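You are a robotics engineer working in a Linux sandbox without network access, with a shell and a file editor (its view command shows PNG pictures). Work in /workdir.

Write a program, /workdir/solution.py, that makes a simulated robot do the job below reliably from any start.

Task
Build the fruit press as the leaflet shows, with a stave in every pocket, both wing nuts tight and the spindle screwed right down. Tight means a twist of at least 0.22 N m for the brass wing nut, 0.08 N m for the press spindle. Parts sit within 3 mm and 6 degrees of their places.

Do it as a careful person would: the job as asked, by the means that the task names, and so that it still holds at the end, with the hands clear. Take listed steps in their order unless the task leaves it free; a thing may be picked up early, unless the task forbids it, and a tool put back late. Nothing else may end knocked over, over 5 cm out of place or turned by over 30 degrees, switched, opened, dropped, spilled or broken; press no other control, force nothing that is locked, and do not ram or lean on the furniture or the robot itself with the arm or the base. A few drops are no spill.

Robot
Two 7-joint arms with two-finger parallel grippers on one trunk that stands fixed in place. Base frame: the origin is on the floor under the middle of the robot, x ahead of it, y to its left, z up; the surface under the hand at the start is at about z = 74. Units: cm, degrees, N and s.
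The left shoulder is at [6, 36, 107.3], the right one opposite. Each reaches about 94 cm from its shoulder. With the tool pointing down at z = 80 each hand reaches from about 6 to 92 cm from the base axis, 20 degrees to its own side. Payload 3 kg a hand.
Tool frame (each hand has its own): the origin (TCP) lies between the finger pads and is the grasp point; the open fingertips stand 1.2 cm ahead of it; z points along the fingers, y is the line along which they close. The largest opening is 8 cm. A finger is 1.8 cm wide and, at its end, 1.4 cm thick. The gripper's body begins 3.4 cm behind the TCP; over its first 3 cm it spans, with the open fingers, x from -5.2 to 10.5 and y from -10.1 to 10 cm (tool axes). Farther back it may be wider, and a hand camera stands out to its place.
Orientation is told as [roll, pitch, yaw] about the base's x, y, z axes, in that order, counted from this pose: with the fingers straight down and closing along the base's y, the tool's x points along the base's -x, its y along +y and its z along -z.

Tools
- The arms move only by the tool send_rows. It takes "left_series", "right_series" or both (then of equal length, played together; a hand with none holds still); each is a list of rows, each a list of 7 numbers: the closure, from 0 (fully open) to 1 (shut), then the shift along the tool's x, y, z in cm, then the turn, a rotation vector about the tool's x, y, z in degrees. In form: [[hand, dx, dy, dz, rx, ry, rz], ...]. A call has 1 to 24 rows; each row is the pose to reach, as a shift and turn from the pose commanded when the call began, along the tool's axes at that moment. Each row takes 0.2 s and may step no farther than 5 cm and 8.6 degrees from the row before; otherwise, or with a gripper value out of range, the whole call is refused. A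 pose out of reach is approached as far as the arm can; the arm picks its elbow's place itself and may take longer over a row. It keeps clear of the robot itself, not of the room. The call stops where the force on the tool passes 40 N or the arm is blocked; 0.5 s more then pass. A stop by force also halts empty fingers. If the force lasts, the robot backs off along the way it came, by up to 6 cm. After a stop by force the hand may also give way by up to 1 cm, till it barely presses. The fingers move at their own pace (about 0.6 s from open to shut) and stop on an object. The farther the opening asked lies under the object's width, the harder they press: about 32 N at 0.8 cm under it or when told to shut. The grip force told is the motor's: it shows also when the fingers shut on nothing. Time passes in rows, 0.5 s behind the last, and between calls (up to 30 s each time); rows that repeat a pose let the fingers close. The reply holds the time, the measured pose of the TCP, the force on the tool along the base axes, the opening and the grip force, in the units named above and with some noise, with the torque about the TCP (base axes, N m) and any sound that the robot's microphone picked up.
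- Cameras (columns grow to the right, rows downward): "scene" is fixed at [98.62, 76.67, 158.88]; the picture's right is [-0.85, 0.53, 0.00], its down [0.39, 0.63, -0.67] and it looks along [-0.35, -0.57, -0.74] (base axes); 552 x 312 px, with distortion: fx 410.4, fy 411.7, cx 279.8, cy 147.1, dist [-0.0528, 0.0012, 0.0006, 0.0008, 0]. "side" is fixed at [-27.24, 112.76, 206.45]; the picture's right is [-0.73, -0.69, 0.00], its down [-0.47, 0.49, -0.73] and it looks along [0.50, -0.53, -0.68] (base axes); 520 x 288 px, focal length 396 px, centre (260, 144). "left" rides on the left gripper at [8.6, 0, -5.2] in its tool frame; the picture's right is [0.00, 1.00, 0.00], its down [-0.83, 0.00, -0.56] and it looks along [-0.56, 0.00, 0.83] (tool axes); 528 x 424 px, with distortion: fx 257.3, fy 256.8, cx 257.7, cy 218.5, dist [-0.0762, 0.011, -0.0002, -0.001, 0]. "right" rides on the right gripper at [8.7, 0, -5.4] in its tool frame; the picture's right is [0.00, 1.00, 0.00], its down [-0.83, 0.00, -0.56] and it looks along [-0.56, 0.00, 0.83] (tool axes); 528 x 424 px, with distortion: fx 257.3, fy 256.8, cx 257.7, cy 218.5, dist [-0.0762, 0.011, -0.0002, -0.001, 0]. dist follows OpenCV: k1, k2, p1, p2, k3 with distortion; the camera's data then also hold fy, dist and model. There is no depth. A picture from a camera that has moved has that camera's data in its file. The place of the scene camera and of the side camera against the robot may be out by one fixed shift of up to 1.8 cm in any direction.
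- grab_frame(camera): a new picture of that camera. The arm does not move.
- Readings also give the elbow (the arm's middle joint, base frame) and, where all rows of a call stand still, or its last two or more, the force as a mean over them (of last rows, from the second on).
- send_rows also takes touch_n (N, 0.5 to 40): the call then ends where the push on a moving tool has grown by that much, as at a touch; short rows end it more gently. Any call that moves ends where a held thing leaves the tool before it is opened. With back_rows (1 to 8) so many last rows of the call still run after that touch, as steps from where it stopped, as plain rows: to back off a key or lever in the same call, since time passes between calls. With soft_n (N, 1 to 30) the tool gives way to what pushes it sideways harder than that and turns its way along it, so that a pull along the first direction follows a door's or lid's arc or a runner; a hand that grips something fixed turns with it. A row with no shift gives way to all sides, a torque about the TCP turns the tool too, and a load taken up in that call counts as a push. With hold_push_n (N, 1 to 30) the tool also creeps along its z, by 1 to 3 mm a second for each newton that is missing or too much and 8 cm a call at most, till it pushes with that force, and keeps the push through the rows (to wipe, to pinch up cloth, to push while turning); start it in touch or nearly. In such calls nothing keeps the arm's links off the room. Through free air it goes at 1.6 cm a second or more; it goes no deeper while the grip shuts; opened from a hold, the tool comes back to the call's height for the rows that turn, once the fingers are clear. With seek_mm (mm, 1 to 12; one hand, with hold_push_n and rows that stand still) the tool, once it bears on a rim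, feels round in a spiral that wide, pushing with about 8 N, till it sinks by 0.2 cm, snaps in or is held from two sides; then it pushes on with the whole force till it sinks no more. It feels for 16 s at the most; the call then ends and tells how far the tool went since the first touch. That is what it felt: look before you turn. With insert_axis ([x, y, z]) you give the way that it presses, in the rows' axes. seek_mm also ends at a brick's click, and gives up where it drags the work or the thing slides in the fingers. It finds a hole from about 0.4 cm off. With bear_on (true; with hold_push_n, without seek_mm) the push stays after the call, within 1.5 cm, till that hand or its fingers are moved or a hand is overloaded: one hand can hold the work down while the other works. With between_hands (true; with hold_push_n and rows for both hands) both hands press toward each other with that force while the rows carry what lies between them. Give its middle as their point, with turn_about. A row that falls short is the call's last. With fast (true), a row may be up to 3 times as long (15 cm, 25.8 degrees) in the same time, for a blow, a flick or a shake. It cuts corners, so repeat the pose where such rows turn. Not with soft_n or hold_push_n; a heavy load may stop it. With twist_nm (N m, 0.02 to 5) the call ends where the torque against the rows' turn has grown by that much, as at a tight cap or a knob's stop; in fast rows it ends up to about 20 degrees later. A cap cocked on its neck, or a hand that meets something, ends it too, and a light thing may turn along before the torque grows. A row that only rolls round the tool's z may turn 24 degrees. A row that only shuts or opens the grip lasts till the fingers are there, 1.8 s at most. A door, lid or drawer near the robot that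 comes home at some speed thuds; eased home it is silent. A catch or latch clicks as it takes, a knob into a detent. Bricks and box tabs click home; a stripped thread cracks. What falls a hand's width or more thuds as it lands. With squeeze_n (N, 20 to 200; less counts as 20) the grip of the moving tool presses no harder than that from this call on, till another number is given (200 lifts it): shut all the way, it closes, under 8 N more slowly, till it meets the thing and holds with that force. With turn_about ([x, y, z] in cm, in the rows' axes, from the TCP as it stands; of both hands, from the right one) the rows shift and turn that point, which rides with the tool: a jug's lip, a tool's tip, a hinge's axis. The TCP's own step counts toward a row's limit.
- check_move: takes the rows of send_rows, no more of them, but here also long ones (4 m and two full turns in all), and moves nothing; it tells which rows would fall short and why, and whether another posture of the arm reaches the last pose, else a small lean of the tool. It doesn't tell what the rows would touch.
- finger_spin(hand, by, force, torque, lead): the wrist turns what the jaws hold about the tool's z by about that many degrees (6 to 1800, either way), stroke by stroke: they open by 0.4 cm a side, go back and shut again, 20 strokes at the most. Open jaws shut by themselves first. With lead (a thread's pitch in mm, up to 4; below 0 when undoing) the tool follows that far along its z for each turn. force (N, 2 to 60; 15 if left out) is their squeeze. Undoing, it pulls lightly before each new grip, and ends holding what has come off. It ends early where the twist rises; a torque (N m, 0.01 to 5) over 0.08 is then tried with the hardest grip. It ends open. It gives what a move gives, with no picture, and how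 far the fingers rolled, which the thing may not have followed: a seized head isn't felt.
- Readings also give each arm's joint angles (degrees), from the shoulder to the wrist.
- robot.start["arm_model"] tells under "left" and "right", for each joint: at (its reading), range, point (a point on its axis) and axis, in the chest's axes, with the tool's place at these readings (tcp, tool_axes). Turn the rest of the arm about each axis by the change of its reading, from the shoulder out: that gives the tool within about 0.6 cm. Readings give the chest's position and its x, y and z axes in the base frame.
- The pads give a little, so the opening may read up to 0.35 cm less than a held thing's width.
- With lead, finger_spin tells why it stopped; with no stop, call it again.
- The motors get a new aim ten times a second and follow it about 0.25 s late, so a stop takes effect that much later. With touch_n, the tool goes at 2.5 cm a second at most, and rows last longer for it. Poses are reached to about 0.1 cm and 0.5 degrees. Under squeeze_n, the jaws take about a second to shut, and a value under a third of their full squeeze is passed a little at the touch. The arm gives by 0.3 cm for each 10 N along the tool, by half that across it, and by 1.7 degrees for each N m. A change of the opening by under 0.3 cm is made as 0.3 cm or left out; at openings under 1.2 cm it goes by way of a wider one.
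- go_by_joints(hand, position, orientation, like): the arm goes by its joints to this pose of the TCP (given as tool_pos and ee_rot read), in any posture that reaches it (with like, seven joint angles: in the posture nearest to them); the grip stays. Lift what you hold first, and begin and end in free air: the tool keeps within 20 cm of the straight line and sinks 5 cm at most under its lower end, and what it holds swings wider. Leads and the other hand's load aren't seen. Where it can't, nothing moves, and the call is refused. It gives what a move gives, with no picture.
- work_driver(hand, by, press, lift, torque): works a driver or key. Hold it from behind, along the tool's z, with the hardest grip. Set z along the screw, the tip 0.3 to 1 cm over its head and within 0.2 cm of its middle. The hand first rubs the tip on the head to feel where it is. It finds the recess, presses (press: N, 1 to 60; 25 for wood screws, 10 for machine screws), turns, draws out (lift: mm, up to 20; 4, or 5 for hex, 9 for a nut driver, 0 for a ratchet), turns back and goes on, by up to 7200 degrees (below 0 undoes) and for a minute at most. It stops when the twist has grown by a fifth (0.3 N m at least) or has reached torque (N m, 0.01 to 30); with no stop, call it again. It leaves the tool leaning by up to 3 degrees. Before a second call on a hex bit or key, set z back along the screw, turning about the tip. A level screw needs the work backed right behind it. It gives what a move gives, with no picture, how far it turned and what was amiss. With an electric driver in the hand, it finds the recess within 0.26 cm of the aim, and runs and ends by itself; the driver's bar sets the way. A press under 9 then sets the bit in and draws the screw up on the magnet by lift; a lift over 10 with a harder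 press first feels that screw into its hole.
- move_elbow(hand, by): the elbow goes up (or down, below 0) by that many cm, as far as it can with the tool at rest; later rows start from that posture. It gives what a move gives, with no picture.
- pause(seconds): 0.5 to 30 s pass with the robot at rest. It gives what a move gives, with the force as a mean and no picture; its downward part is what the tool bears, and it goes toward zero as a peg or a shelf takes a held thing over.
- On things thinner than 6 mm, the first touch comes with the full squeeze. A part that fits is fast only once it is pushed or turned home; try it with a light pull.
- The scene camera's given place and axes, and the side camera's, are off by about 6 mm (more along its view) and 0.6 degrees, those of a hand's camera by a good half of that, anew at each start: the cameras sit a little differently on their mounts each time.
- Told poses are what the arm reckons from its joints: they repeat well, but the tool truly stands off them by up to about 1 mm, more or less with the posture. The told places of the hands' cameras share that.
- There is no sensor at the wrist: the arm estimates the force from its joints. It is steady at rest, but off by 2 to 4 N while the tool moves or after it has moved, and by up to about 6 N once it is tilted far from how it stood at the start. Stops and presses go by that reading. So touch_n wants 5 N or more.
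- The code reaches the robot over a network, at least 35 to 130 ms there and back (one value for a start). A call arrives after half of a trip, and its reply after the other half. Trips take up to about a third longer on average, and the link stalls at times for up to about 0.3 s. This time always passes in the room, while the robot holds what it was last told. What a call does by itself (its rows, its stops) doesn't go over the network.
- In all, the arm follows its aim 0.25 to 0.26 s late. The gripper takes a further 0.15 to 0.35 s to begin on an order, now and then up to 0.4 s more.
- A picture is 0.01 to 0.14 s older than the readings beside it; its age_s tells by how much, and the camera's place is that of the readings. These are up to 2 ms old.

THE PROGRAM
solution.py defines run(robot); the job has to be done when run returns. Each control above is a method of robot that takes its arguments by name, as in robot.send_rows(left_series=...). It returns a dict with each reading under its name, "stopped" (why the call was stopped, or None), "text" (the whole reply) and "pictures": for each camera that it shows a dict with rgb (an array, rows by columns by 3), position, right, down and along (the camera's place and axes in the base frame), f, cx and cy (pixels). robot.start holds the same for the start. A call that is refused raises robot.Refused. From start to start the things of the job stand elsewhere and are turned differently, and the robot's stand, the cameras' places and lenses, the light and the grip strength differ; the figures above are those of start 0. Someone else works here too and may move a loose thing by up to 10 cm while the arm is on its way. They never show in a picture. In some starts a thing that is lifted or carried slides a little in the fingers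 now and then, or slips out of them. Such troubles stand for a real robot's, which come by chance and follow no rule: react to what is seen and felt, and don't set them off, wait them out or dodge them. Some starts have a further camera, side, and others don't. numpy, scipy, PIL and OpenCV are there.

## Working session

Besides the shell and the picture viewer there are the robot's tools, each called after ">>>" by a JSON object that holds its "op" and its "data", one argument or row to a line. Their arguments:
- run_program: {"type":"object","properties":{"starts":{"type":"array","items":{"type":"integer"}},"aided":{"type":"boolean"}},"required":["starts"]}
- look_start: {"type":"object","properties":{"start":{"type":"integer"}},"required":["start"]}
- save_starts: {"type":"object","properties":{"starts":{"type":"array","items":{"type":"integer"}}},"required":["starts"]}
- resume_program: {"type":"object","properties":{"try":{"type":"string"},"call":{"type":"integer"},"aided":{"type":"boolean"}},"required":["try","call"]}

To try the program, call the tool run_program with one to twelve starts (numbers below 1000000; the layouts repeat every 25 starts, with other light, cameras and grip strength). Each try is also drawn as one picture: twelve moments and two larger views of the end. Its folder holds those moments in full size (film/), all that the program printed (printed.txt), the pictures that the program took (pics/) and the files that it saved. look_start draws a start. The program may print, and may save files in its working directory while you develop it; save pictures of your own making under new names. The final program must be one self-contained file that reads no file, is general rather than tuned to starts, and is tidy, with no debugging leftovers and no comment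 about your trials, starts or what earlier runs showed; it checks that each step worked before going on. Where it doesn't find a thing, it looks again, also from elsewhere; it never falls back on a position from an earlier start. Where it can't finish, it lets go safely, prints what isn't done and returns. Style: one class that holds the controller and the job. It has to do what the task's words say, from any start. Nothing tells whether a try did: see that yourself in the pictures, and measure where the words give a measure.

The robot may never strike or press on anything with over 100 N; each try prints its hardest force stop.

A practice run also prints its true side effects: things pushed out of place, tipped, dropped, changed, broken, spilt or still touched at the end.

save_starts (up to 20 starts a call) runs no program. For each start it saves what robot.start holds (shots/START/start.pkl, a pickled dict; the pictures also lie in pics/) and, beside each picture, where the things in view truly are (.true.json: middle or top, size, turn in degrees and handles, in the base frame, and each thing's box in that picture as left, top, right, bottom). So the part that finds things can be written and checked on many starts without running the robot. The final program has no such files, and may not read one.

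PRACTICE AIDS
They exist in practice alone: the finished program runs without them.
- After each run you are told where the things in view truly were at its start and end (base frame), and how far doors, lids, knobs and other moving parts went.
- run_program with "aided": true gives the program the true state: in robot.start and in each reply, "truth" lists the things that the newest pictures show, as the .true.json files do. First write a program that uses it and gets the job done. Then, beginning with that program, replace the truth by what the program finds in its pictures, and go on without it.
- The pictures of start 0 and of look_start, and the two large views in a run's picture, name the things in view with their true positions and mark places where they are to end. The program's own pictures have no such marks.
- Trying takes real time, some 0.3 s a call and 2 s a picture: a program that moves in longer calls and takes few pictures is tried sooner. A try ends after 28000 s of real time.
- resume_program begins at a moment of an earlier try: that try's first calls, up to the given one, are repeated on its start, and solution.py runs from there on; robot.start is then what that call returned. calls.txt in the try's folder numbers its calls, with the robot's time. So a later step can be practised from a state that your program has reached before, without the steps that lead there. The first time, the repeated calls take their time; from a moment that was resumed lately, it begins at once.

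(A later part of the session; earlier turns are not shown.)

```bash
cd /workdir && cat src/6_eyes.py
```

```text
    # ------------------------------------------------------------ eyes

    def known(self, *without):
        """The things whose places on the table and in the press are known, apart from those named."""
        without += (self.load.name,) if self.load else ()
        return [thing for name, thing in self.things.items() if name not in without and not (thing.lost and thing.kind == "stave")]

    def terrain(self, *without):
        return terrain_of(self.known(*without))

    def gap_to(self, names, points):
        """How near the points come to the things of those names, seen from above."""
        return terrain_of([self.things[name] for name in names]).distance[cells(points)].min()

    def cover(self, near, *without):
        """Points on whatever may hide something near a pose from a camera."""
        points = [transform(thing.pose, SOLIDS[thing.kind]) for thing in self.known("leaflet", *without) if apart(thing.pose, near) < 24]
        if self.load and self.load.name not in without:
            points.append(transform(self.tool(self.load.hand) @ self.load.hold, SOLIDS[self.things[self.load.name].kind]))
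        return np.vstack(points) if points else None

    def look(self, hand):
        self.send(hand, [np.eye(4)])
        self.check_load(hand)
        picture = self.robot.grab_frame(camera=hand)["pictures"][hand]
        return make_view(picture, self.lens[hand], self.tool(hand), self.gap(hand))

    def look_at(self, hand, point, distance=24.0, turn=0.0, aside=0.0, pitches=(12, 0, -10, -20, -30)):
        """A picture of a point from the side that is turned so far from the shoulder's; None if the arm can't get there."""
        terrain = self.terrain()
        for pitch in pitches:
            tool = tool_at(point, bearing(point - SHOULDERS[hand]) + turn, pitch)
            tool = tool @ frame((0, aside, 0) - CAMERA - distance * CAMERA_AXIS)
            tool = raised(tool, max(0.0, 2.0 - self.headroom(hand, tool, terrain)))
            if slack(hand, tool) > 0.5:
                self.travel(hand, tool)
                return self.look(hand)
        return None

    def overview(self, sway=0.0):
        """Two pictures of the table from each hand; the sway moves the places that they are taken from."""
        views = []
        for hand, side in (("right", -1), ("left", 1)):
            for camera, pitch in (((50 + sway, side * (20 - sway), 120 - sway), 14), ((62 - sway, side * (42 + sway), 116), 8)):
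                self.travel(hand, tool_at(camera, 0, pitch) @ frame(-CAMERA))
                views.append(self.look(hand))
            if self.lens[hand].table_hue is None:
                self.lens[hand].table_hue = table_hue(views[-2:])
        return views

    def close_views(self, point, distance=24.0, count=2, first=0):
        """Pictures of a point from different sides, taken by the nearer hand if it is free; the first sides may be left out."""
        views = []
        for hand in sorted(SHOULDERS, key=lambda hand: np.linalg.norm(point - SHOULDERS[hand]) + 30 * bool(self.load and self.load.hand == hand)):
            for turn in np.sign(WRIST_MIDDLE[hand]) * np.array([-15, 60, 150, -95, 20][first:]):
                views += filter(None, [self.look_at(hand, point, distance, turn)])
                if len(views) == count - first:
                    return views
        return views

    def note(self, name, kind, pose, carrier=None):
        self.things[name] = SimpleNamespace(name=name, kind=kind, pose=pose, carrier=carrier, lost=False, misses=0)

    def lose(self, name, trouble):
        self.things[name].lost, self.things[name].carrier = True, None
        raise RuntimeError(trouble)

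    def fitted(self, name):
        return self.things[name].carrier == "pan"

    def riders(self, name):
        return [thing for thing in self.things.values() if thing.carrier == name]

    def shift(self, name, pose):
        """Notes a new pose of a thing and of all that stands in it."""
        for thing in self.riders(name):
            thing.pose = pose @ inverse(self.things[name].pose) @ thing.pose
        self.things[name].pose = pose

    def candidates(self, name, kind, views, around=None):
        """Where the pictures seem to show a thing, near a point or anywhere on the table, the likeliest first."""
        region = (self.front - 1, 103, -72, 68)
        if around is not None:
            region = (max(region[0], around[0] - 17), around[0] + 17, around[1] - 17, around[1] + 17)
        others = [thing for thing in self.known(name) if thing.carrier != name and not thing.lost]
        distance, matches = terrain_of(others).distance, []
        staves = [transform(thing.pose, SOLIDS["stave"]) for thing in others if thing.kind == "stave"]
        cover = np.vstack(staves) if staves else None
        if kind == "stave":
            solids = {thing.name: transform(thing.pose, SOLIDS[thing.kind]) for thing in others if thing.kind != "leaflet"}
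            alike = np.vstack([points for other, points in solids.items() if self.things[other].kind in ("stave", "plate", "nut")])
            return [pose for score, pose in detect_staves(views, region, np.vstack(list(solids.values())), alike) if score > 0.1]
        for pattern in ("lying spindle", "standing spindle") if kind == "spindle" else (kind,):
            for score, pose in detect(views, pattern, region, 3, lambda at: distance[cells(at)] >= ROOM.get(pattern, 0), cover=cover):
                if pattern == "lying spindle":
                    pose = pose @ SPINDLE_LYING
                elif pattern == "standing spindle" and apart(pose, self.things["block"].pose) < 1.5:
                    pose = raised(pose, BLOCK_TOP - HUB_BOTTOM)
                elif pattern == "standing spindle" and apart(pose, self.things["block"].pose) > 8:
                    continue
                matches.append((score, pose))
        return [pose for score, pose in sorted(matches, key=lambda match: -match[0])[:4]]

    def survey(self):
        """Finds every thing: the large ones in an overview, so that they can't be taken for small ones, then those from near by."""
        views = self.first_views = self.overview()
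        self.front, self.things = table_front(views), {}
        for kind in ("pan", "leaflet", "beam", "hoop", "rack", "plate", "block", "drain"):
            if kind == "leaflet":
                pose = detect(views, kind, (self.things["pan"].pose[0, 3] + 8, 115, -30, 45), yaws=np.arange(-14, 15, 2))[0][1]
            else:
                pose = self.candidates(kind, kind, views)[0]
            self.note(kind, kind, pose)
            for k, slot in enumerate(SLOTS if kind == "rack" else ()):
                self.note(f"stave {k + 1}", "stave", pose @ slot, "rack")
        block = self.things["block"].pose
        views = views + self.close_views(transform(block, UP * 2), 28)
        for name in ("first nut", "second nut", "spindle"):
            self.note(name, name.split()[-1], block)
            if not self.find(name, views):
                raise RuntimeError(f"the {name} is nowhere to be seen")
        across = np.concatenate([transform(thing.pose, SOLIDS[thing.kind])[:, 1] for thing in self.known()])
        self.sides = [table_side(self.first_views, self.front, start) for start in (across.min() - 2, across.max() + 2)]

    def inspect(self, name, count=1):
        """Measures a thing from near by; tells whether it is where it was last seen."""
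        thing = self.things[name]
        middle = transform(thing.pose, (SOLIDS[thing.kind].min(0) + SOLIDS[thing.kind].max(0)) / 2)
        views = self.close_views(middle, 18 + SOLIDS[thing.kind][:, 0].max() / 2, count)
        return bool(views) and self.measure(name, views)

    def homes(self, name):
        """The places that are made for a part, each with the thing that it is in."""
        base = {"stave": "rack", "spindle": "block"}.get(self.things[name].kind)
        taken = [thing.pose for thing in self.riders("rack")]
        seats = {"rack": SLOTS, "block": [upright(z=BLOCK_TOP - HUB_BOTTOM, yaw=yaw) for yaw in range(0, 180, 30)]}.get(base, [])
        homes = [(base, self.things[base].pose @ seat) for seat in seats] + [("pan", self.things["pan"].pose @ seat) for seat in SEATS.get(name, [])[:6]]
        return [(base, pose) for base, pose in homes if base != "rack" or all(apart(pose, other) > 1 for other in taken)]

    def shown_at(self, name, home, views):
        """A part's pose in a place that is made for it, and how well the pictures show it there; 0 if they don't."""
        kind, cover = self.things[name].kind, self.cover(home, name)
        threaded = kind in THREADS
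        spread = (0.1, 0.1, 0.5 * threaded, 0, 0, 10 * threaded)
        pose, share, _ = fit(views, shape_of(kind), home, spread, (10, 7, 5, 3, 2)[0 if threaded else 2:], cover=cover)
        shown = share > 0.45 and apart(pose, home) < 0.4 and colour_share(views, kind, pose, cover) > 0.22
        return pose if threaded else home, share * shown

    def find_at_home(self, name, views):
        """Tells whether a part has come to rest in a place that is made for it, near where it was last seen."""
        thing = self.things[name]
        pose, share, base = best_fit([(None, 0, None)] + [(*self.shown_at(name, home, views), base)
                                                          for base, home in self.homes(name) if apart(home, thing.pose) < 14])
        if share:
            thing.pose, thing.carrier = pose, base
        return share > 0

    def find_ajar(self, name, views):
        """Tells whether one of the flat parts rests on the press, aslant or beside its seat."""
        thing = self.things[name]
        seat = self.things["pan"].pose @ SEATS[name][0]
        if apart(seat, thing.pose) > 14:
            return False
        cover = self.cover(seat, name)
        pose, share, _ = best_fit(fit(views, shape_of(thing.kind), raised(seat, height), (1, 1, 1, 8, 8, 8 * bool(SYMMETRY[thing.kind])),
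                                      (18, 13, 9, 7, 5, 3, 2), cover=cover) for height in (0.5, 1.5, 2.5))
        found = share > 0.6 and colour_share(views, thing.kind, pose, cover) > 0.4
        if found:
            thing.pose = pose
        return found

    def find(self, name, views=None):
        """Looks for a thing round the place where it was last seen, then all over the table; tells whether it was found."""
        thing = self.things[name]
        last, thing.lost, thing.carrier = thing.pose, False, None
        for attempt in range(4):
            around = None if attempt % 2 or views else last[:3, 3]
            views = views or (self.overview(2.0 * attempt) if around is None else self.close_views(around, 30 + 2 * attempt))
            if around is not None and self.find_at_home(name, views):
                return True
            if around is not None and name in ("drain", "hoop", "plate", "beam") and self.find_ajar(name, views):
                return True
            if thing.kind == "stave" and around is not None:
                views += self.close_views(around, 30 + 2 * attempt, 4, len(views))
            for pose in self.candidates(name, thing.kind, views, around):
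                if thing.kind == "rack":
                    pose = pose @ upright(yaw=180 * (abs(wrapped(yaw_of(pose) - yaw_of(last))) > 90))
                self.shift(name, pose)
                if self.inspect(name, 3 if thing.kind == "stave" else 1):
                    return True
            self.shift(name, last)
            views = None
        thing.lost = True
        return False

    def empty_pockets(self):
        filled = [thing.pose for thing in self.riders("pan") if thing.kind == "stave"]
        return [k for k in range(12) if all(apart(self.things["pan"].pose @ POCKETS[k], pose) > 1 for pose in filled)]

    def fit_pan(self, views, mount_spread=None):
        """Measures the pan where it was last seen, and with mount_spread the camera's mount too; tells whether it is there."""
        pan, spread, empty = self.things["pan"].pose, (1, 1, 0, 0, 0, 4), self.empty_pockets()
        cover = self.cover(pan, "pan")

        def shape(eye):
            sharp = [(pan_edges(empty), "R"), (post_edges(eye, not self.fitted("beam")), "any")]
            return sharp if len(empty) > 6 else sharp + edges_of("pan", eye)

        def fine(pose, _, mount):
            return fit(views, shape, pose, spread, (3, 2.5, 2, 1.5), cover=cover, mount_spread=mount_spread, mount=mount)

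        pose, share, mount = fine(pan, 0, None)
        if share < 0.85 or mount_spread:
            rough = [fit(views, shape_of("pan"), pan, spread, (16, 11, 7, 4, 3), cover=cover, mount_spread=loose) for loose in {None, mount_spread}]
            pose, share, mount = best_fit([(pose, share, mount)] + [fine(*start) for start in rough])
        there = share > (0.58 if self.riders("pan") and apart(pose, pan) < 0.3 else 0.72)
        if there:
            self.shift("pan", pose)
            if mount_spread:
                views[0].lens.mount = mount
        return there

    def calibrate(self, hand):
        """Finds how the hand's camera sits on its mount, from pictures of the pan taken all round."""
        middle, way = transform(self.things["pan"].pose, UP * PAN_RIM), np.sign(WRIST_MIDDLE[hand])
        views = [self.look_at(hand, middle, distance, way * turn, aside, pitches)
                 for turn, distance, aside, pitches in ((-85, 24, 0, (12, 0)), (0, 23, 10, (0, -10, -20)), (0, 27, -10, (0, -10, -20)),
                                                        (85, 24, 0, (12, 0)), (170, 23, 9, (15, 25)), (170, 26, -9, (25, 15)))]
        views = [view for view in views if view]
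        if len(views) < 3 or not self.fit_pan(views, (0.5, 0.5, 0.7, 0.5, 0.5, 0.5)):
            raise RuntimeError("the pan is not where it was seen")

    def measure(self, name, views):
        """Measures a thing on the table where it was last seen; tells whether it is there."""
        thing = self.things[name]
        if thing.kind == "pan":
            return self.fit_pan(views)
        if thing.kind == "spindle":
            return self.measure_spindle(views)
        if thing.kind == "stave":
            return self.measure_stave(name, views)
        staves = [inverse(thing.pose) @ stave.pose for stave in self.riders(name)]
        shape = functools.partial(rack_edges, staves=staves) if name == "rack" else shape_of(thing.kind)
        turn = 0 if thing.kind in ("drain", "plate") else 8
        cover = self.cover(thing.pose, name)
        pose, share, _ = best_fit(fit(views, shape, thing.pose, (1, 1, 0, 0, 0, turn), (26, 18, 12, 8, 5, 3, 2, 1.5)[first:], cover=cover)
                                  for first in (4, 2, 0))
        if share > 0.45:
            self.shift(name, pose)
        return share > 0.45 or thing.kind == "nut" and self.measure_fallen_nut(name, views)

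    def measure_fallen_nut(self, name, views):
        thing = self.things[name]
        cover = self.cover(thing.pose, name)
        pose, share, _ = best_fit(fit(views, shape_of("nut"), upright(*thing.pose[:2, 3], TABLE, yaw) @ lying, (1, 1, 0.05, 8, 8, 20),
                                      (12, 8, 5, 3, 2, 1.5), cover=cover) for lying in NUT_LYING for yaw in range(0, 360, 30))
        if share > 0.82:
            thing.pose = resting("nut", pose)
        return share > 0.82

    def confirm(self, name, view):
        if not self.measure(name, [view]):
            self.lose(name, f"the {name} is not where it was seen")

    def measure_spindle(self, views):
        """The spindle either stands or lies on its hub, with either end of its handle down."""
        thing = self.things["spindle"]
        lying, cover = lean_of(thing.pose) > 45, self.cover(thing.pose, "spindle")
        hub = upright(z=HANDLE - 1)
        spread = (0.6, 0.02, 0.6, 0.3, 6, 3) if lying else (0.6, 0.6, 0.05, 0, 0, 10)
        shape = shape_of("spindle", inverse(hub))
        pose, share, _ = best_fit(fit(views, shape, thing.pose @ hub @ upright(yaw=roll), spread, reaches, thing.pose[:3, :3], cover)
                                  for roll in (-9, 0, 9) for reaches in ((5, 4, 3, 2), (12, 8, 5, 3, 2), (24, 17, 12, 8, 5, 3, 2)))
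        if share < (0.45 if lying else 0.6):
            return False
        thing.pose = upright(*transform(pose, UP)[:2], TABLE, bearing(pose[:3, 2]) + 90) @ SPINDLE_LYING if lying else pose @ inverse(hub)
        return True

    def measure_stave(self, name, views):
        """A stave outside the rack may lie any way: several pictures tell how, and a single one only checks it."""
        thing, middle = self.things[name], upright(z=STAVE / 2)
        shape, cover, pose = shape_of("stave", inverse(middle)), self.cover(thing.pose, name), thing.pose @ middle
        choices = [thing.pose]
        if len(views) > 1:
            for steps in ([upright(yaw=roll) for roll in range(0, 180, 30)], [upright(z=shift) for shift in (0, -1.6, 1.6)]):
                pose = best_fit(fit(views, shape, pose @ step, (1, 1, 1, 10, 10, 30), (12, 8, 5, 3, 2), (pose @ step)[:3, :3], cover) for step in steps)[0]
            pose = max((pose @ inverse(middle) @ flip for flip in STAVE_FLIPS), key=lambda flipped: flipped[2, 2])
            level = [resting("stave", pose), resting("stave", pose @ upright(yaw=90)), upright(*pose[:2, 3], TABLE, yaw_of(pose))]
            level += [raised(rest, RACK_TOP) for rest in level]
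            choices = [rest for rest in level if abs(transform(rest - pose, [0 * UP, STAVE * UP])).max() < 0.7] or [pose]
        pose, share, _ = best_fit(fit(views, shape, choice @ middle, (0.3, 0.3, 0, 0, 0, 3), (6, 4, 3, 2), cover=cover) for choice in choices)
        if share < 0.5 or colour_share(views, "stave", pose @ inverse(middle), cover) < 0.45:
            return False
        thing.pose = pose @ inverse(middle)
        return True

    def measure_load(self, view):
        """Measures how the part sits in the fingers, where it may have slid or swung; tells whether it was seen."""
        load, axes = self.load, view.tool[:3, :3]
        kind, hold = self.things[load.name].kind, load.hold
        if kind == "stave" and load.grasp.fits:
            pose = fit([view], shape_of("stave tip", hold), view.tool, (0.4, 0, 0.05, 0, 3, 0), (16, 8, 4, 2), axes)[0]
            pose, share, _ = fit([view], shape_of("held stave", hold), pose, (0.05, 0.08, 0.03, 0.5, 0.3, 0.7), (4, 3, 2), axes)
        else:
            play, turn = (0.03, 5 if load.grasp.fits else 0.7) if kind in THREADS else (0.15, 0.7)
            shape = shape_of(kind, hold)
            steady = best_fit(fit([view], shape, view.tool @ upright(yaw=yaw), (play, 0.05, 0.08, 0.2, 0.4, turn), (7, 5, 3, 2), axes)
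                              for yaw in (0, turn, -turn))
            slid = best_fit(fit([view], shape, raised(view.tool, -drop), (0.3, 0.08, 0.3, 0.5, 3, turn), (18, 13, 9, 7, 5, 3, 2)[first:], axes)
                            for drop in (0, 0.5, 1.0) for first in (0, 3))
            way = np.linalg.norm(transform(slid[0] - view.tool, hold[:3, 3]))
            pose, share, _ = slid if slid[1] > steady[1] + 0.08 + 0.06 * way else steady
        if share > 0.45:
            load.hold = inverse(view.tool) @ pose @ hold
        return share > 0.45
```

```bash
cd /workdir && cat src/4_room.py src/5_arms.py src/9_main.py
```

```text
# ---------------------------------------------------------------- room for the hands

SHOULDERS = {"left": np.array([6.0, 36.0, 107.3]), "right": np.array([6.0, -36.0, 107.3])}
WRIST_MIDDLE, WRIST_RANGE = {"left": -45.0, "right": 45.0}, 152.0
WRIST_REACH, STROKE_END, ARM_GIVE = 71.3, -110.0, 1.7
ELBOW_UP = [-20, -27, 0, 150, 0, 55, -20]
MAP_CORNER, MAP_CELL, MAP_SHAPE = np.array([10.0, -95.0]), 0.2, (600, 950)
HAND = np.vstack([box_points((-2, -10.1, -5), (2, 10.1, -3.4), 0.55), box_points((-3.2, -10.1, -10), (3.2, 10.1, -5), 0.8),
                  box_points((-5.2, -3, -8), (-3.2, 3, -4.2), 0.7), box_points((3, -2.3, -9), (8.5, 2.3, -5), 0.7),
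                  box_points((8.5, -2.3, -8), (10.6, 2.3, -4), 0.6), box_points((-4, -9.5, -16), (4, 9.5, -10), 0.8),
                  tube_points(4.8, 4.8, -26, -10, spacing=0.8)])


SEARCH = ((0, 0), (0, 0), (1, 0), (-1, 0), (0, 1), (0, -1), (1, 1), (-1, -1), (1, -1), (-1, 1), (2, 0), (-2, 0), (0, 2), (0, -2))


def cells(points):
    index = np.rint((points[..., :2] - MAP_CORNER) / MAP_CELL).astype(int)
    return index[..., 0].clip(0, MAP_SHAPE[0] - 1), index[..., 1].clip(0, MAP_SHAPE[1] - 1)


def terrain_of(things):
    """Maps of the table: the things' heights with a slim and with a wide margin, and the distance to the nearest."""
    height = np.zeros(MAP_SHAPE, np.float32)
    for thing in things:
        points = transform(thing.pose, SOLIDS[thing.kind])
        np.maximum.at(height, cells(points), points[:, 2])
    slim, wide = (cv2.dilate(height, cv2.getStructuringElement(cv2.MORPH_ELLIPSE, (n, n))) for n in (3, 15))
    return SimpleNamespace(slim=np.maximum(slim, TABLE), wide=wide, costs={},
                           distance=cv2.distanceTransform(np.uint8(slim == 0), cv2.DIST_L2, 5) * MAP_CELL)


def wrist_of(hand, tool):
    """Where the wrist stands for a tool pose, and how far its last joint is from the middle of its range."""
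    along = tool[:3, 2]
    flange = tool[:3, 3] - 20.7 * along
    outward = flange - SHOULDERS[hand]
    outward = unit(outward - along * (outward @ along))
    roll = math.degrees(math.atan2(np.cross(outward, tool[:3, 0]) @ along, -outward @ tool[:3, 0]))
    return flange - 8.8 * outward, wrapped(roll - WRIST_MIDDLE[hand])


def slack(hand, tool):
    """How much farther the arm could stretch at a tool pose; below 0 where it can't take the pose."""
    wrist, roll = wrist_of(hand, tool)
    stretch = np.linalg.norm(wrist - SHOULDERS[hand])
    return WRIST_REACH - stretch if abs(roll) < WRIST_RANGE and stretch > 24 else -99.0


def within_reach(hand, tool):
    """The tool pose, drawn in towards the shoulder as far as the arm needs it to be."""
    stretch = wrist_of(hand, tool)[0] - SHOULDERS[hand]
    return frame(-stretch * (1, 1, 0) * max(0.0, 1 - WRIST_REACH / np.linalg.norm(stretch))) @ tool


@functools.cache
def hand_points(gap):
    finger = np.vstack([box_points(low, high, 0.45) for low, high in finger_boxes(gap)])
    return np.vstack([finger, finger * (1, -1, 1), HAND])


def arm_points(hand, tool, gap):
    """Points on the fingers, the hand and the underside of the wrist and forearm, which is less certain as the tool leans."""
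    wrist = wrist_of(hand, tool)[0]
    forearm = unit(unit(SHOULDERS[hand] - wrist) + (0, SHOULDERS[hand][1] / 300, 0.36))
    along, across = (grid.reshape(-1, 1) for grid in np.meshgrid(np.arange(-4, 21.0), np.arange(-12, 13.0)))
    depth = 5.2 + np.linalg.norm(tool[:2, 2]) * abs(across) / 6 + np.minimum(along, 0) / 2
    underside = wrist + along * forearm + across * unit(np.cross(tool[:3, 2], forearm)) - depth * UP
    return np.vstack([transform(tool, hand_points(round(gap, 1))), underside])


def awkwardness(hand, tool, gap, terrain):
    """A cost for putting the hand there from above: high when stretched or close to things, infinite when it can't."""
    key = hand, gap, np.rint(100 * tool).astype(np.int32).tobytes()
    if key not in terrain.costs:
        terrain.costs[key] = effort(hand, tool, gap, terrain)
    return terrain.costs[key]


def effort(hand, tool, gap, terrain):
    spare = slack(hand, tool)
    if spare < 0 or tool[2, 2] > -0.6:
        return math.inf
    points = arm_points(hand, tool, gap)
    at = cells(points)
    if (points[:, 2] - terrain.slim[at]).min() < 0.12:
        return math.inf
    near = (points[:, 2] - terrain.wide[at] < 0.6).sum()
    outward = tool[:3, 2] @ heading(bearing(tool[:3, 3] - SHOULDERS[hand])) if spare > 15 else 0.0
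    across = -tool[1, 3] * np.sign(SHOULDERS[hand][1])
    return (0.25 * max(0.0, 4 - spare) + 0.4 * math.log1p(near) + 0.5 * (wrist_of(hand, tool)[1] / WRIST_RANGE) ** 2
            + 4 * max(0.0, outward - 0.45) + max(0.0, across - 5) / 8)


def fitting_grasps(kind):
    """The holds that a part can be put into the press with."""
    return [grasp for grasp in grasps_of(kind) if grasp.fits]


@functools.cache
def grasps_of(kind):
    """The ways to hold a part: the tool's pose in its frame, the width held, the opening to come with, a cost, and whether the
    part can be put into the press with it. A threaded part is put in with the tool along its axis, for the wrist to turn it."""
    def leaning(position, yaws, pitches, width, opening, cost=0.0, fits=True, lying=np.eye(4)):
        return [SimpleNamespace(tool=inverse(lying) @ tool_at(position, yaw, pitch), width=width, opening=opening,
                                cost=cost + abs(pitch) / 15, fits=fits) for yaw in yaws for pitch in pitches]
    around, both = range(0, 360, 15), (0, 180)
    if kind == "pan":
        return leaning((0, 0, PAN_RIM + 0.05), range(15, 360, 30), (0, 10, 20, 30, -10, -20), 3.2, 3.2)
    if kind == "drain":
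        fingertips = [grasp for yaw in around for grasp in leaning(0.9 * heading(yaw) + 2.75 * UP, (yaw,), (14, 18, 22, 26), 3.56, 5.6, 3, False)]
        return leaning((0, 0, 2.1), around, (0, 12, 22, 30, 36, -12), 3.56, 5.6) + fingertips
    if kind == "plate":
        return leaning((0, 0, 4.9), around, (0, 12, 22, 32, 42, 48, -12), 2.4, 4.8)
    if kind == "hoop":
        lugs = [grasp for side in (1, -1) for yaw in both for pitch, x, z in ((0, 7.6, 1.5), (12, 7.7, 1.5), (22, 7.85, 1.6), (32, 8.0, 1.65), (-12, 7.7, 1.5))
                for grasp in leaning((side * x, 0, z), (yaw,), (pitch,), 2.0, 3.8, 0.0 if (side > 0) == (yaw == 0) else 1.5)]
        return lugs + [grasp for angle in around if abs(wrapped(angle, 180)) >= 30
                       for grasp in leaning(5.62 * heading(angle) + 1.64 * UP, (angle + 90, angle - 90), (0, 15, 30), 1.55, 3.6, 1.0, False)]
    if kind == "beam":
        return leaning((0, 0, 1.7), both, (0, 12, 22, 32, 42, -12), 3.2, 5.4)
    if kind == "stave":
        grasps = leaning((0, 0, STAVE - 0.3), both, (0,), 0.9, 3.4)
        for lying, width in STAVE_LYING:
            for x, pitch in ((3.4, 40), (3.5, 55), (3.7, 70), (3.9, 88), (3, 20), (3, 0), (0, 0), (0, -12), (0, 25)):
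                for higher in (0, 0.25):
                    height = 0.14 + higher + heading(pitch) @ (1.2, 0.9, 0)
                    grasps += leaning((x, 0, height), (0,), (pitch,), width, width + 1.5, 4 * higher - pitch / 15, False, lying)
        return grasps
    if kind == "nut":
        fallen = [grasp for yaw, pitch, y, z in ((-90, 46, -0.6, 1.63), (-90, 20, -0.2, 1.58), (-90, 0, -0.4, 1.35), (90, 0, -0.4, 1.35), (90, -26, -0.2, 1.62))
                  for lying in NUT_LYING for higher in (0, 0.3) for grasp in leaning((0, y, z + higher), (yaw,), (pitch,), 3.4, 4.8, 3 + 4 * higher, False, lying)]
        return (leaning((0, 0, NUT_GRIP), both, (0,), 1.7, 3.2) + leaning((0, 0, NUT_GRIP), (20, -20, 160, 200), (0,), 1.7, 3.4, 0.8)
                + leaning((0, 0, 2.1), (90, -90), (0,), 3.4, 4.8, 1.5) + leaning((0, 0, 2.1), (90, -90), (15, 30, -15), 3.4, 4.8, 1.5, False) + fallen)
    if kind == "spindle":
        grasps = leaning((0, 0, SPINDLE_GRIP), both, (0,), 2.4, 4.6) + leaning((0, 2.1, 1.63), (-90,), (40,), 2.4, 4.4, -2, False, SPINDLE_LYING)
        for yaw, pitch, y in ((90, 0, 1.9), (90, 15, 2.1), (90, 30, 2.25), (-90, 0, 1.9), (-90, -12, 2.15)):
            for shift, width in ((0, 2.4), (1.5, 1.3)):
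                grasps += leaning((0, y + shift, 1.63), (yaw,), (pitch,), width, width + 1.4, (1.7 + shift) / 2, False, SPINDLE_LYING)
        return grasps + [grasp for x in (2.7, -2.7) for grasp in leaning((x, 0, 1.62), both, (0,), 1.2, 2.6, 2.5, False, SPINDLE_LYING)]
    raise KeyError(kind)



class PressBuilder:
    """Moves the arms, keeps track of the things on the table and does the job.

    A step that finds that something went wrong raises RuntimeError; it is then tried again from a new look.
    """

    def __init__(self, robot):
        self.robot, self.reading = robot, robot.start
        self.aim = {hand: self.tool(hand) for hand in SHOULDERS}
        self.opening = {hand: 8.0 for hand in SHOULDERS}
        self.lens = {hand: SimpleNamespace(place=transform(inverse(self.tool(hand)), robot.start["pictures"][hand]["position"]),
                                           mount=np.zeros(6), table_hue=None) for hand in SHOULDERS}
        self.things = {}
        self.load = None
        self.front = self.sides = self.first_views = None

    # ------------------------------------------------------------ arms

    def tool(self, hand):
        axes = Rotation.from_euler("xyz", self.reading[hand + "_ee_rot"], degrees=True).as_matrix()
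        return frame(self.reading[hand + "_tool_pos"], axes @ TOOL_DOWN)

    def gap(self, hand):
        return self.reading[hand + "_finger_gap"]

    def send(self, hand, steps, **options):
        """One call of rows, given as poses in the frame of the present aim; returns why it stopped."""
        rows = [[1 - self.opening[hand] / 8, *step[:3, 3].tolist(), *rotvec(step).tolist()] for step in steps]
        self.reading = self.robot.send_rows(**{hand + "_series": rows}, **options)
        return self.reading["stopped"] or ("out of reach" if "out of reach" in self.reading["text"] else None)

    def follow(self, hand, poses, free=True, **options):
        """Takes the tool through closely spaced poses; returns why it stopped early, or None.

        In free air half of the error that remains is taken into the aim, so that the next move makes up for it.
        """
        while poses:
            start = self.aim[hand]
            steps = [inverse(start) @ pose for pose in poses[:24]]
            count = next((k for k, step in enumerate(steps) if np.linalg.norm(rotvec(step)) > 100), len(steps))
            stopped = self.send(hand, steps[:count], **options)
            reached, poses = poses[count - 1], poses[count:]
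            if not stopped:
                self.aim[hand] = between(reached, self.tool(hand), 0.5) if free else reached
            elif "touch_n" in options and apart(start, reached) < 0.2:
                self.aim[hand] = raised(reached, self.tool(hand)[2, 3] - reached[2, 3])
            else:
                self.aim[hand] = self.tool(hand)
            self.check_load(hand)
            if stopped:
                return stopped
        return None

    def check_load(self, hand):
        """Notices when the load has left the fingers; it is then to be looked for below the hand."""
        if self.load and self.load.hand == hand and (self.gap(hand) < 0.15 or "left the tool" in self.reading["text"]):
            thing, last = self.things[self.load.name], self.tool(hand) @ self.load.hold
            thing.pose = upright(*(last - thing.pose)[:2, 3]) @ thing.pose
            self.load, self.opening[hand] = None, 8.0
            self.lose(thing.name, f"the {thing.name} slipped out of the fingers")

    def path(self, hand, start, end, step=4.4):
        """Poses from start to end along a straight line, turning the way round that the wrist allows."""
        def wrist_yaw(pose):
            natural = bearing(pose[:3, 3] - SHOULDERS[hand]) + WRIST_MIDDLE[hand] + wrist_of(hand, pose)[1]
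            return natural + wrapped(yaw_of(pose) - natural)
        first, last = wrist_yaw(start), wrist_yaw(end)
        level = [frame(pose[:3, 3], rotation(-UP * yaw) @ pose[:3, :3]) for pose, yaw in ((start, first), (end, last))]
        turn = math.hypot(last - first, np.linalg.norm(rotvec(level[1] @ inverse(level[0]))))
        count = max(1, math.ceil(np.linalg.norm(end[:3, 3] - start[:3, 3]) / step), math.ceil(turn / 7))
        return [nudged(between(*level, share), np.r_[0, 0, 0, UP * (first + share * (last - first))])
                for share in np.arange(1, count + 1) / count]

    def move(self, hand, pose, step=4.4, **options):
        return self.follow(hand, self.path(hand, self.aim[hand], pose, step), **options)

    def settle(self, hand, pose, lever=0.0, within=0.045):
        """Goes to a nearby pose and corrects till a point that far ahead of the TCP is where it should be."""
        for _ in range(4):
            if self.move(hand, pose):
                raise RuntimeError("the hand was stopped on its way")
            miss = transform(self.tool(hand), UP * lever) - transform(pose, UP * lever)
            if np.linalg.norm(miss[:2]) < within:
                break

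    def lower(self, hand, pose, force=8, step=0.25):
        """Goes straight down towards the pose till it touches; returns how far above it the tool stands."""
        self.move(hand, pose, step, free=False, touch_n=force)
        return self.tool(hand)[2, 3] - pose[2, 3]

    def roll(self, hand, angle, step=23, **options):
        """Turns the tool about its own axis, clockwise as it looks; tells whether it was stopped."""
        count = max(1, math.ceil(abs(angle) / step))
        rows = [[1 - self.opening[hand] / 8, 0, 0, 0, 0, 0, angle * k / count] for k in range(1, count + 1)]
        self.reading = self.robot.send_rows(**{hand + "_series": rows}, **options)
        self.aim[hand] = self.tool(hand) if self.reading["stopped"] else self.aim[hand] @ upright(yaw=angle)
        return bool(self.reading["stopped"])

    def grip(self, hand, opening):
        self.opening[hand] = min(opening, 8.0)
        self.send(hand, [np.eye(4)])
        return self.gap(hand)

    def clearances(self, hand, tool, heights):
        """How far each point of the hand and its load is above a map of heights."""
        points = arm_points(hand, tool, max(self.opening[hand], self.gap(hand)))
        if self.load and self.load.hand == hand:
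            points = np.vstack([points, transform(tool @ self.load.hold, SOLIDS[self.things[self.load.name].kind][::7])])
        return points[:, 2] - np.maximum(heights[cells(points)], TABLE)

    def headroom(self, hand, tool, terrain):
        return self.clearances(hand, tool, terrain.wide).min()

    def travel(self, hand, goal):
        """Up, across above everything on the way, and down to the goal."""
        self.park("left" if hand == "right" else "right")
        self.go(hand, goal)

    def go(self, hand, goal):
        terrain = self.terrain()
        for _ in range(3):
            start = self.aim[hand]
            way = [start] + self.path(hand, start, goal)
            for _ in range(2):
                needed = max(pose[2, 3] + 2.0 - self.headroom(hand, pose, terrain) for pose in way)
                way = [within_reach(hand, raised(pose, max(0.0, needed - pose[2, 3]))) for pose in way]
            across = [pose for a, b in zip(way, way[1:]) for pose in self.path(hand, a, b, 4.6)]
            poses = self.path(hand, start, way[0]) + way[:1] + across + way[-1:] + self.path(hand, way[-1], goal)
            stopped = self.follow(hand, poses)
            if not stopped:
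                return
            if stopped != "out of reach":
                break
        raise RuntimeError(f"the {hand} hand was stopped on its way: {stopped}")

    def swivel(self, hand):
        """How far the upper arm has rolled; as that grows, the shoulder runs out of range."""
        return abs(self.reading[hand + "_joint angles"][2])

    def park(self, hand):
        """Takes a hand out of the way, and there brings its elbow back up."""
        rest = tool_at((40, SHOULDERS[hand][1] * 1.35, 103), 0)
        if apart(self.aim[hand], rest) > 1:
            self.go(hand, rest)
        if self.swivel(hand) > 25:
            with contextlib.suppress(self.robot.Refused):
                self.reading = self.robot.go_by_joints(hand=hand, position=rest[:3, 3].tolist(), orientation=[0, 0, 0], like=ELBOW_UP)
                self.aim[hand] = self.tool(hand) if self.reading["stopped"] else rest
                self.check_load(hand)


    def attempt(self, step, *arguments):
        """Does a step; after a mishap it finds again what was lost and starts the step anew. Tells whether it worked."""
        for tries in range(9):
            try:
                for hand in SHOULDERS:
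                    if self.swivel(hand) > 75:
                        self.park(hand)
                if tries % 4 == 3:
                    self.put_back()
                for name in [name for name, thing in self.things.items() if thing.lost and tries]:
                    self.find(name)
                step(*arguments)
                return True
            except (RuntimeError, self.robot.Refused) as trouble:
                print(f"Trouble: {trouble}.")
        return False

    def withdraw(self):
        self.put_back()
        for hand in SHOULDERS:
            self.park(hand)

    def build(self):
        ready = all(self.attempt(step) for step in (self.survey, self.prepare_pan, self.lay_out))
        undone = list(SEATS)
        while ready and undone and self.attempt(self.fasten if self.things[undone[0]].kind in THREADS else self.fit_part, undone[0]):
            print(f"The {undone.pop(0)} is in place.")
        self.attempt(self.withdraw)
        print(f"Not done: {', '.join(undone)}." if undone else "The press is built.")


def run(robot):
    PressBuilder(robot).build()
```

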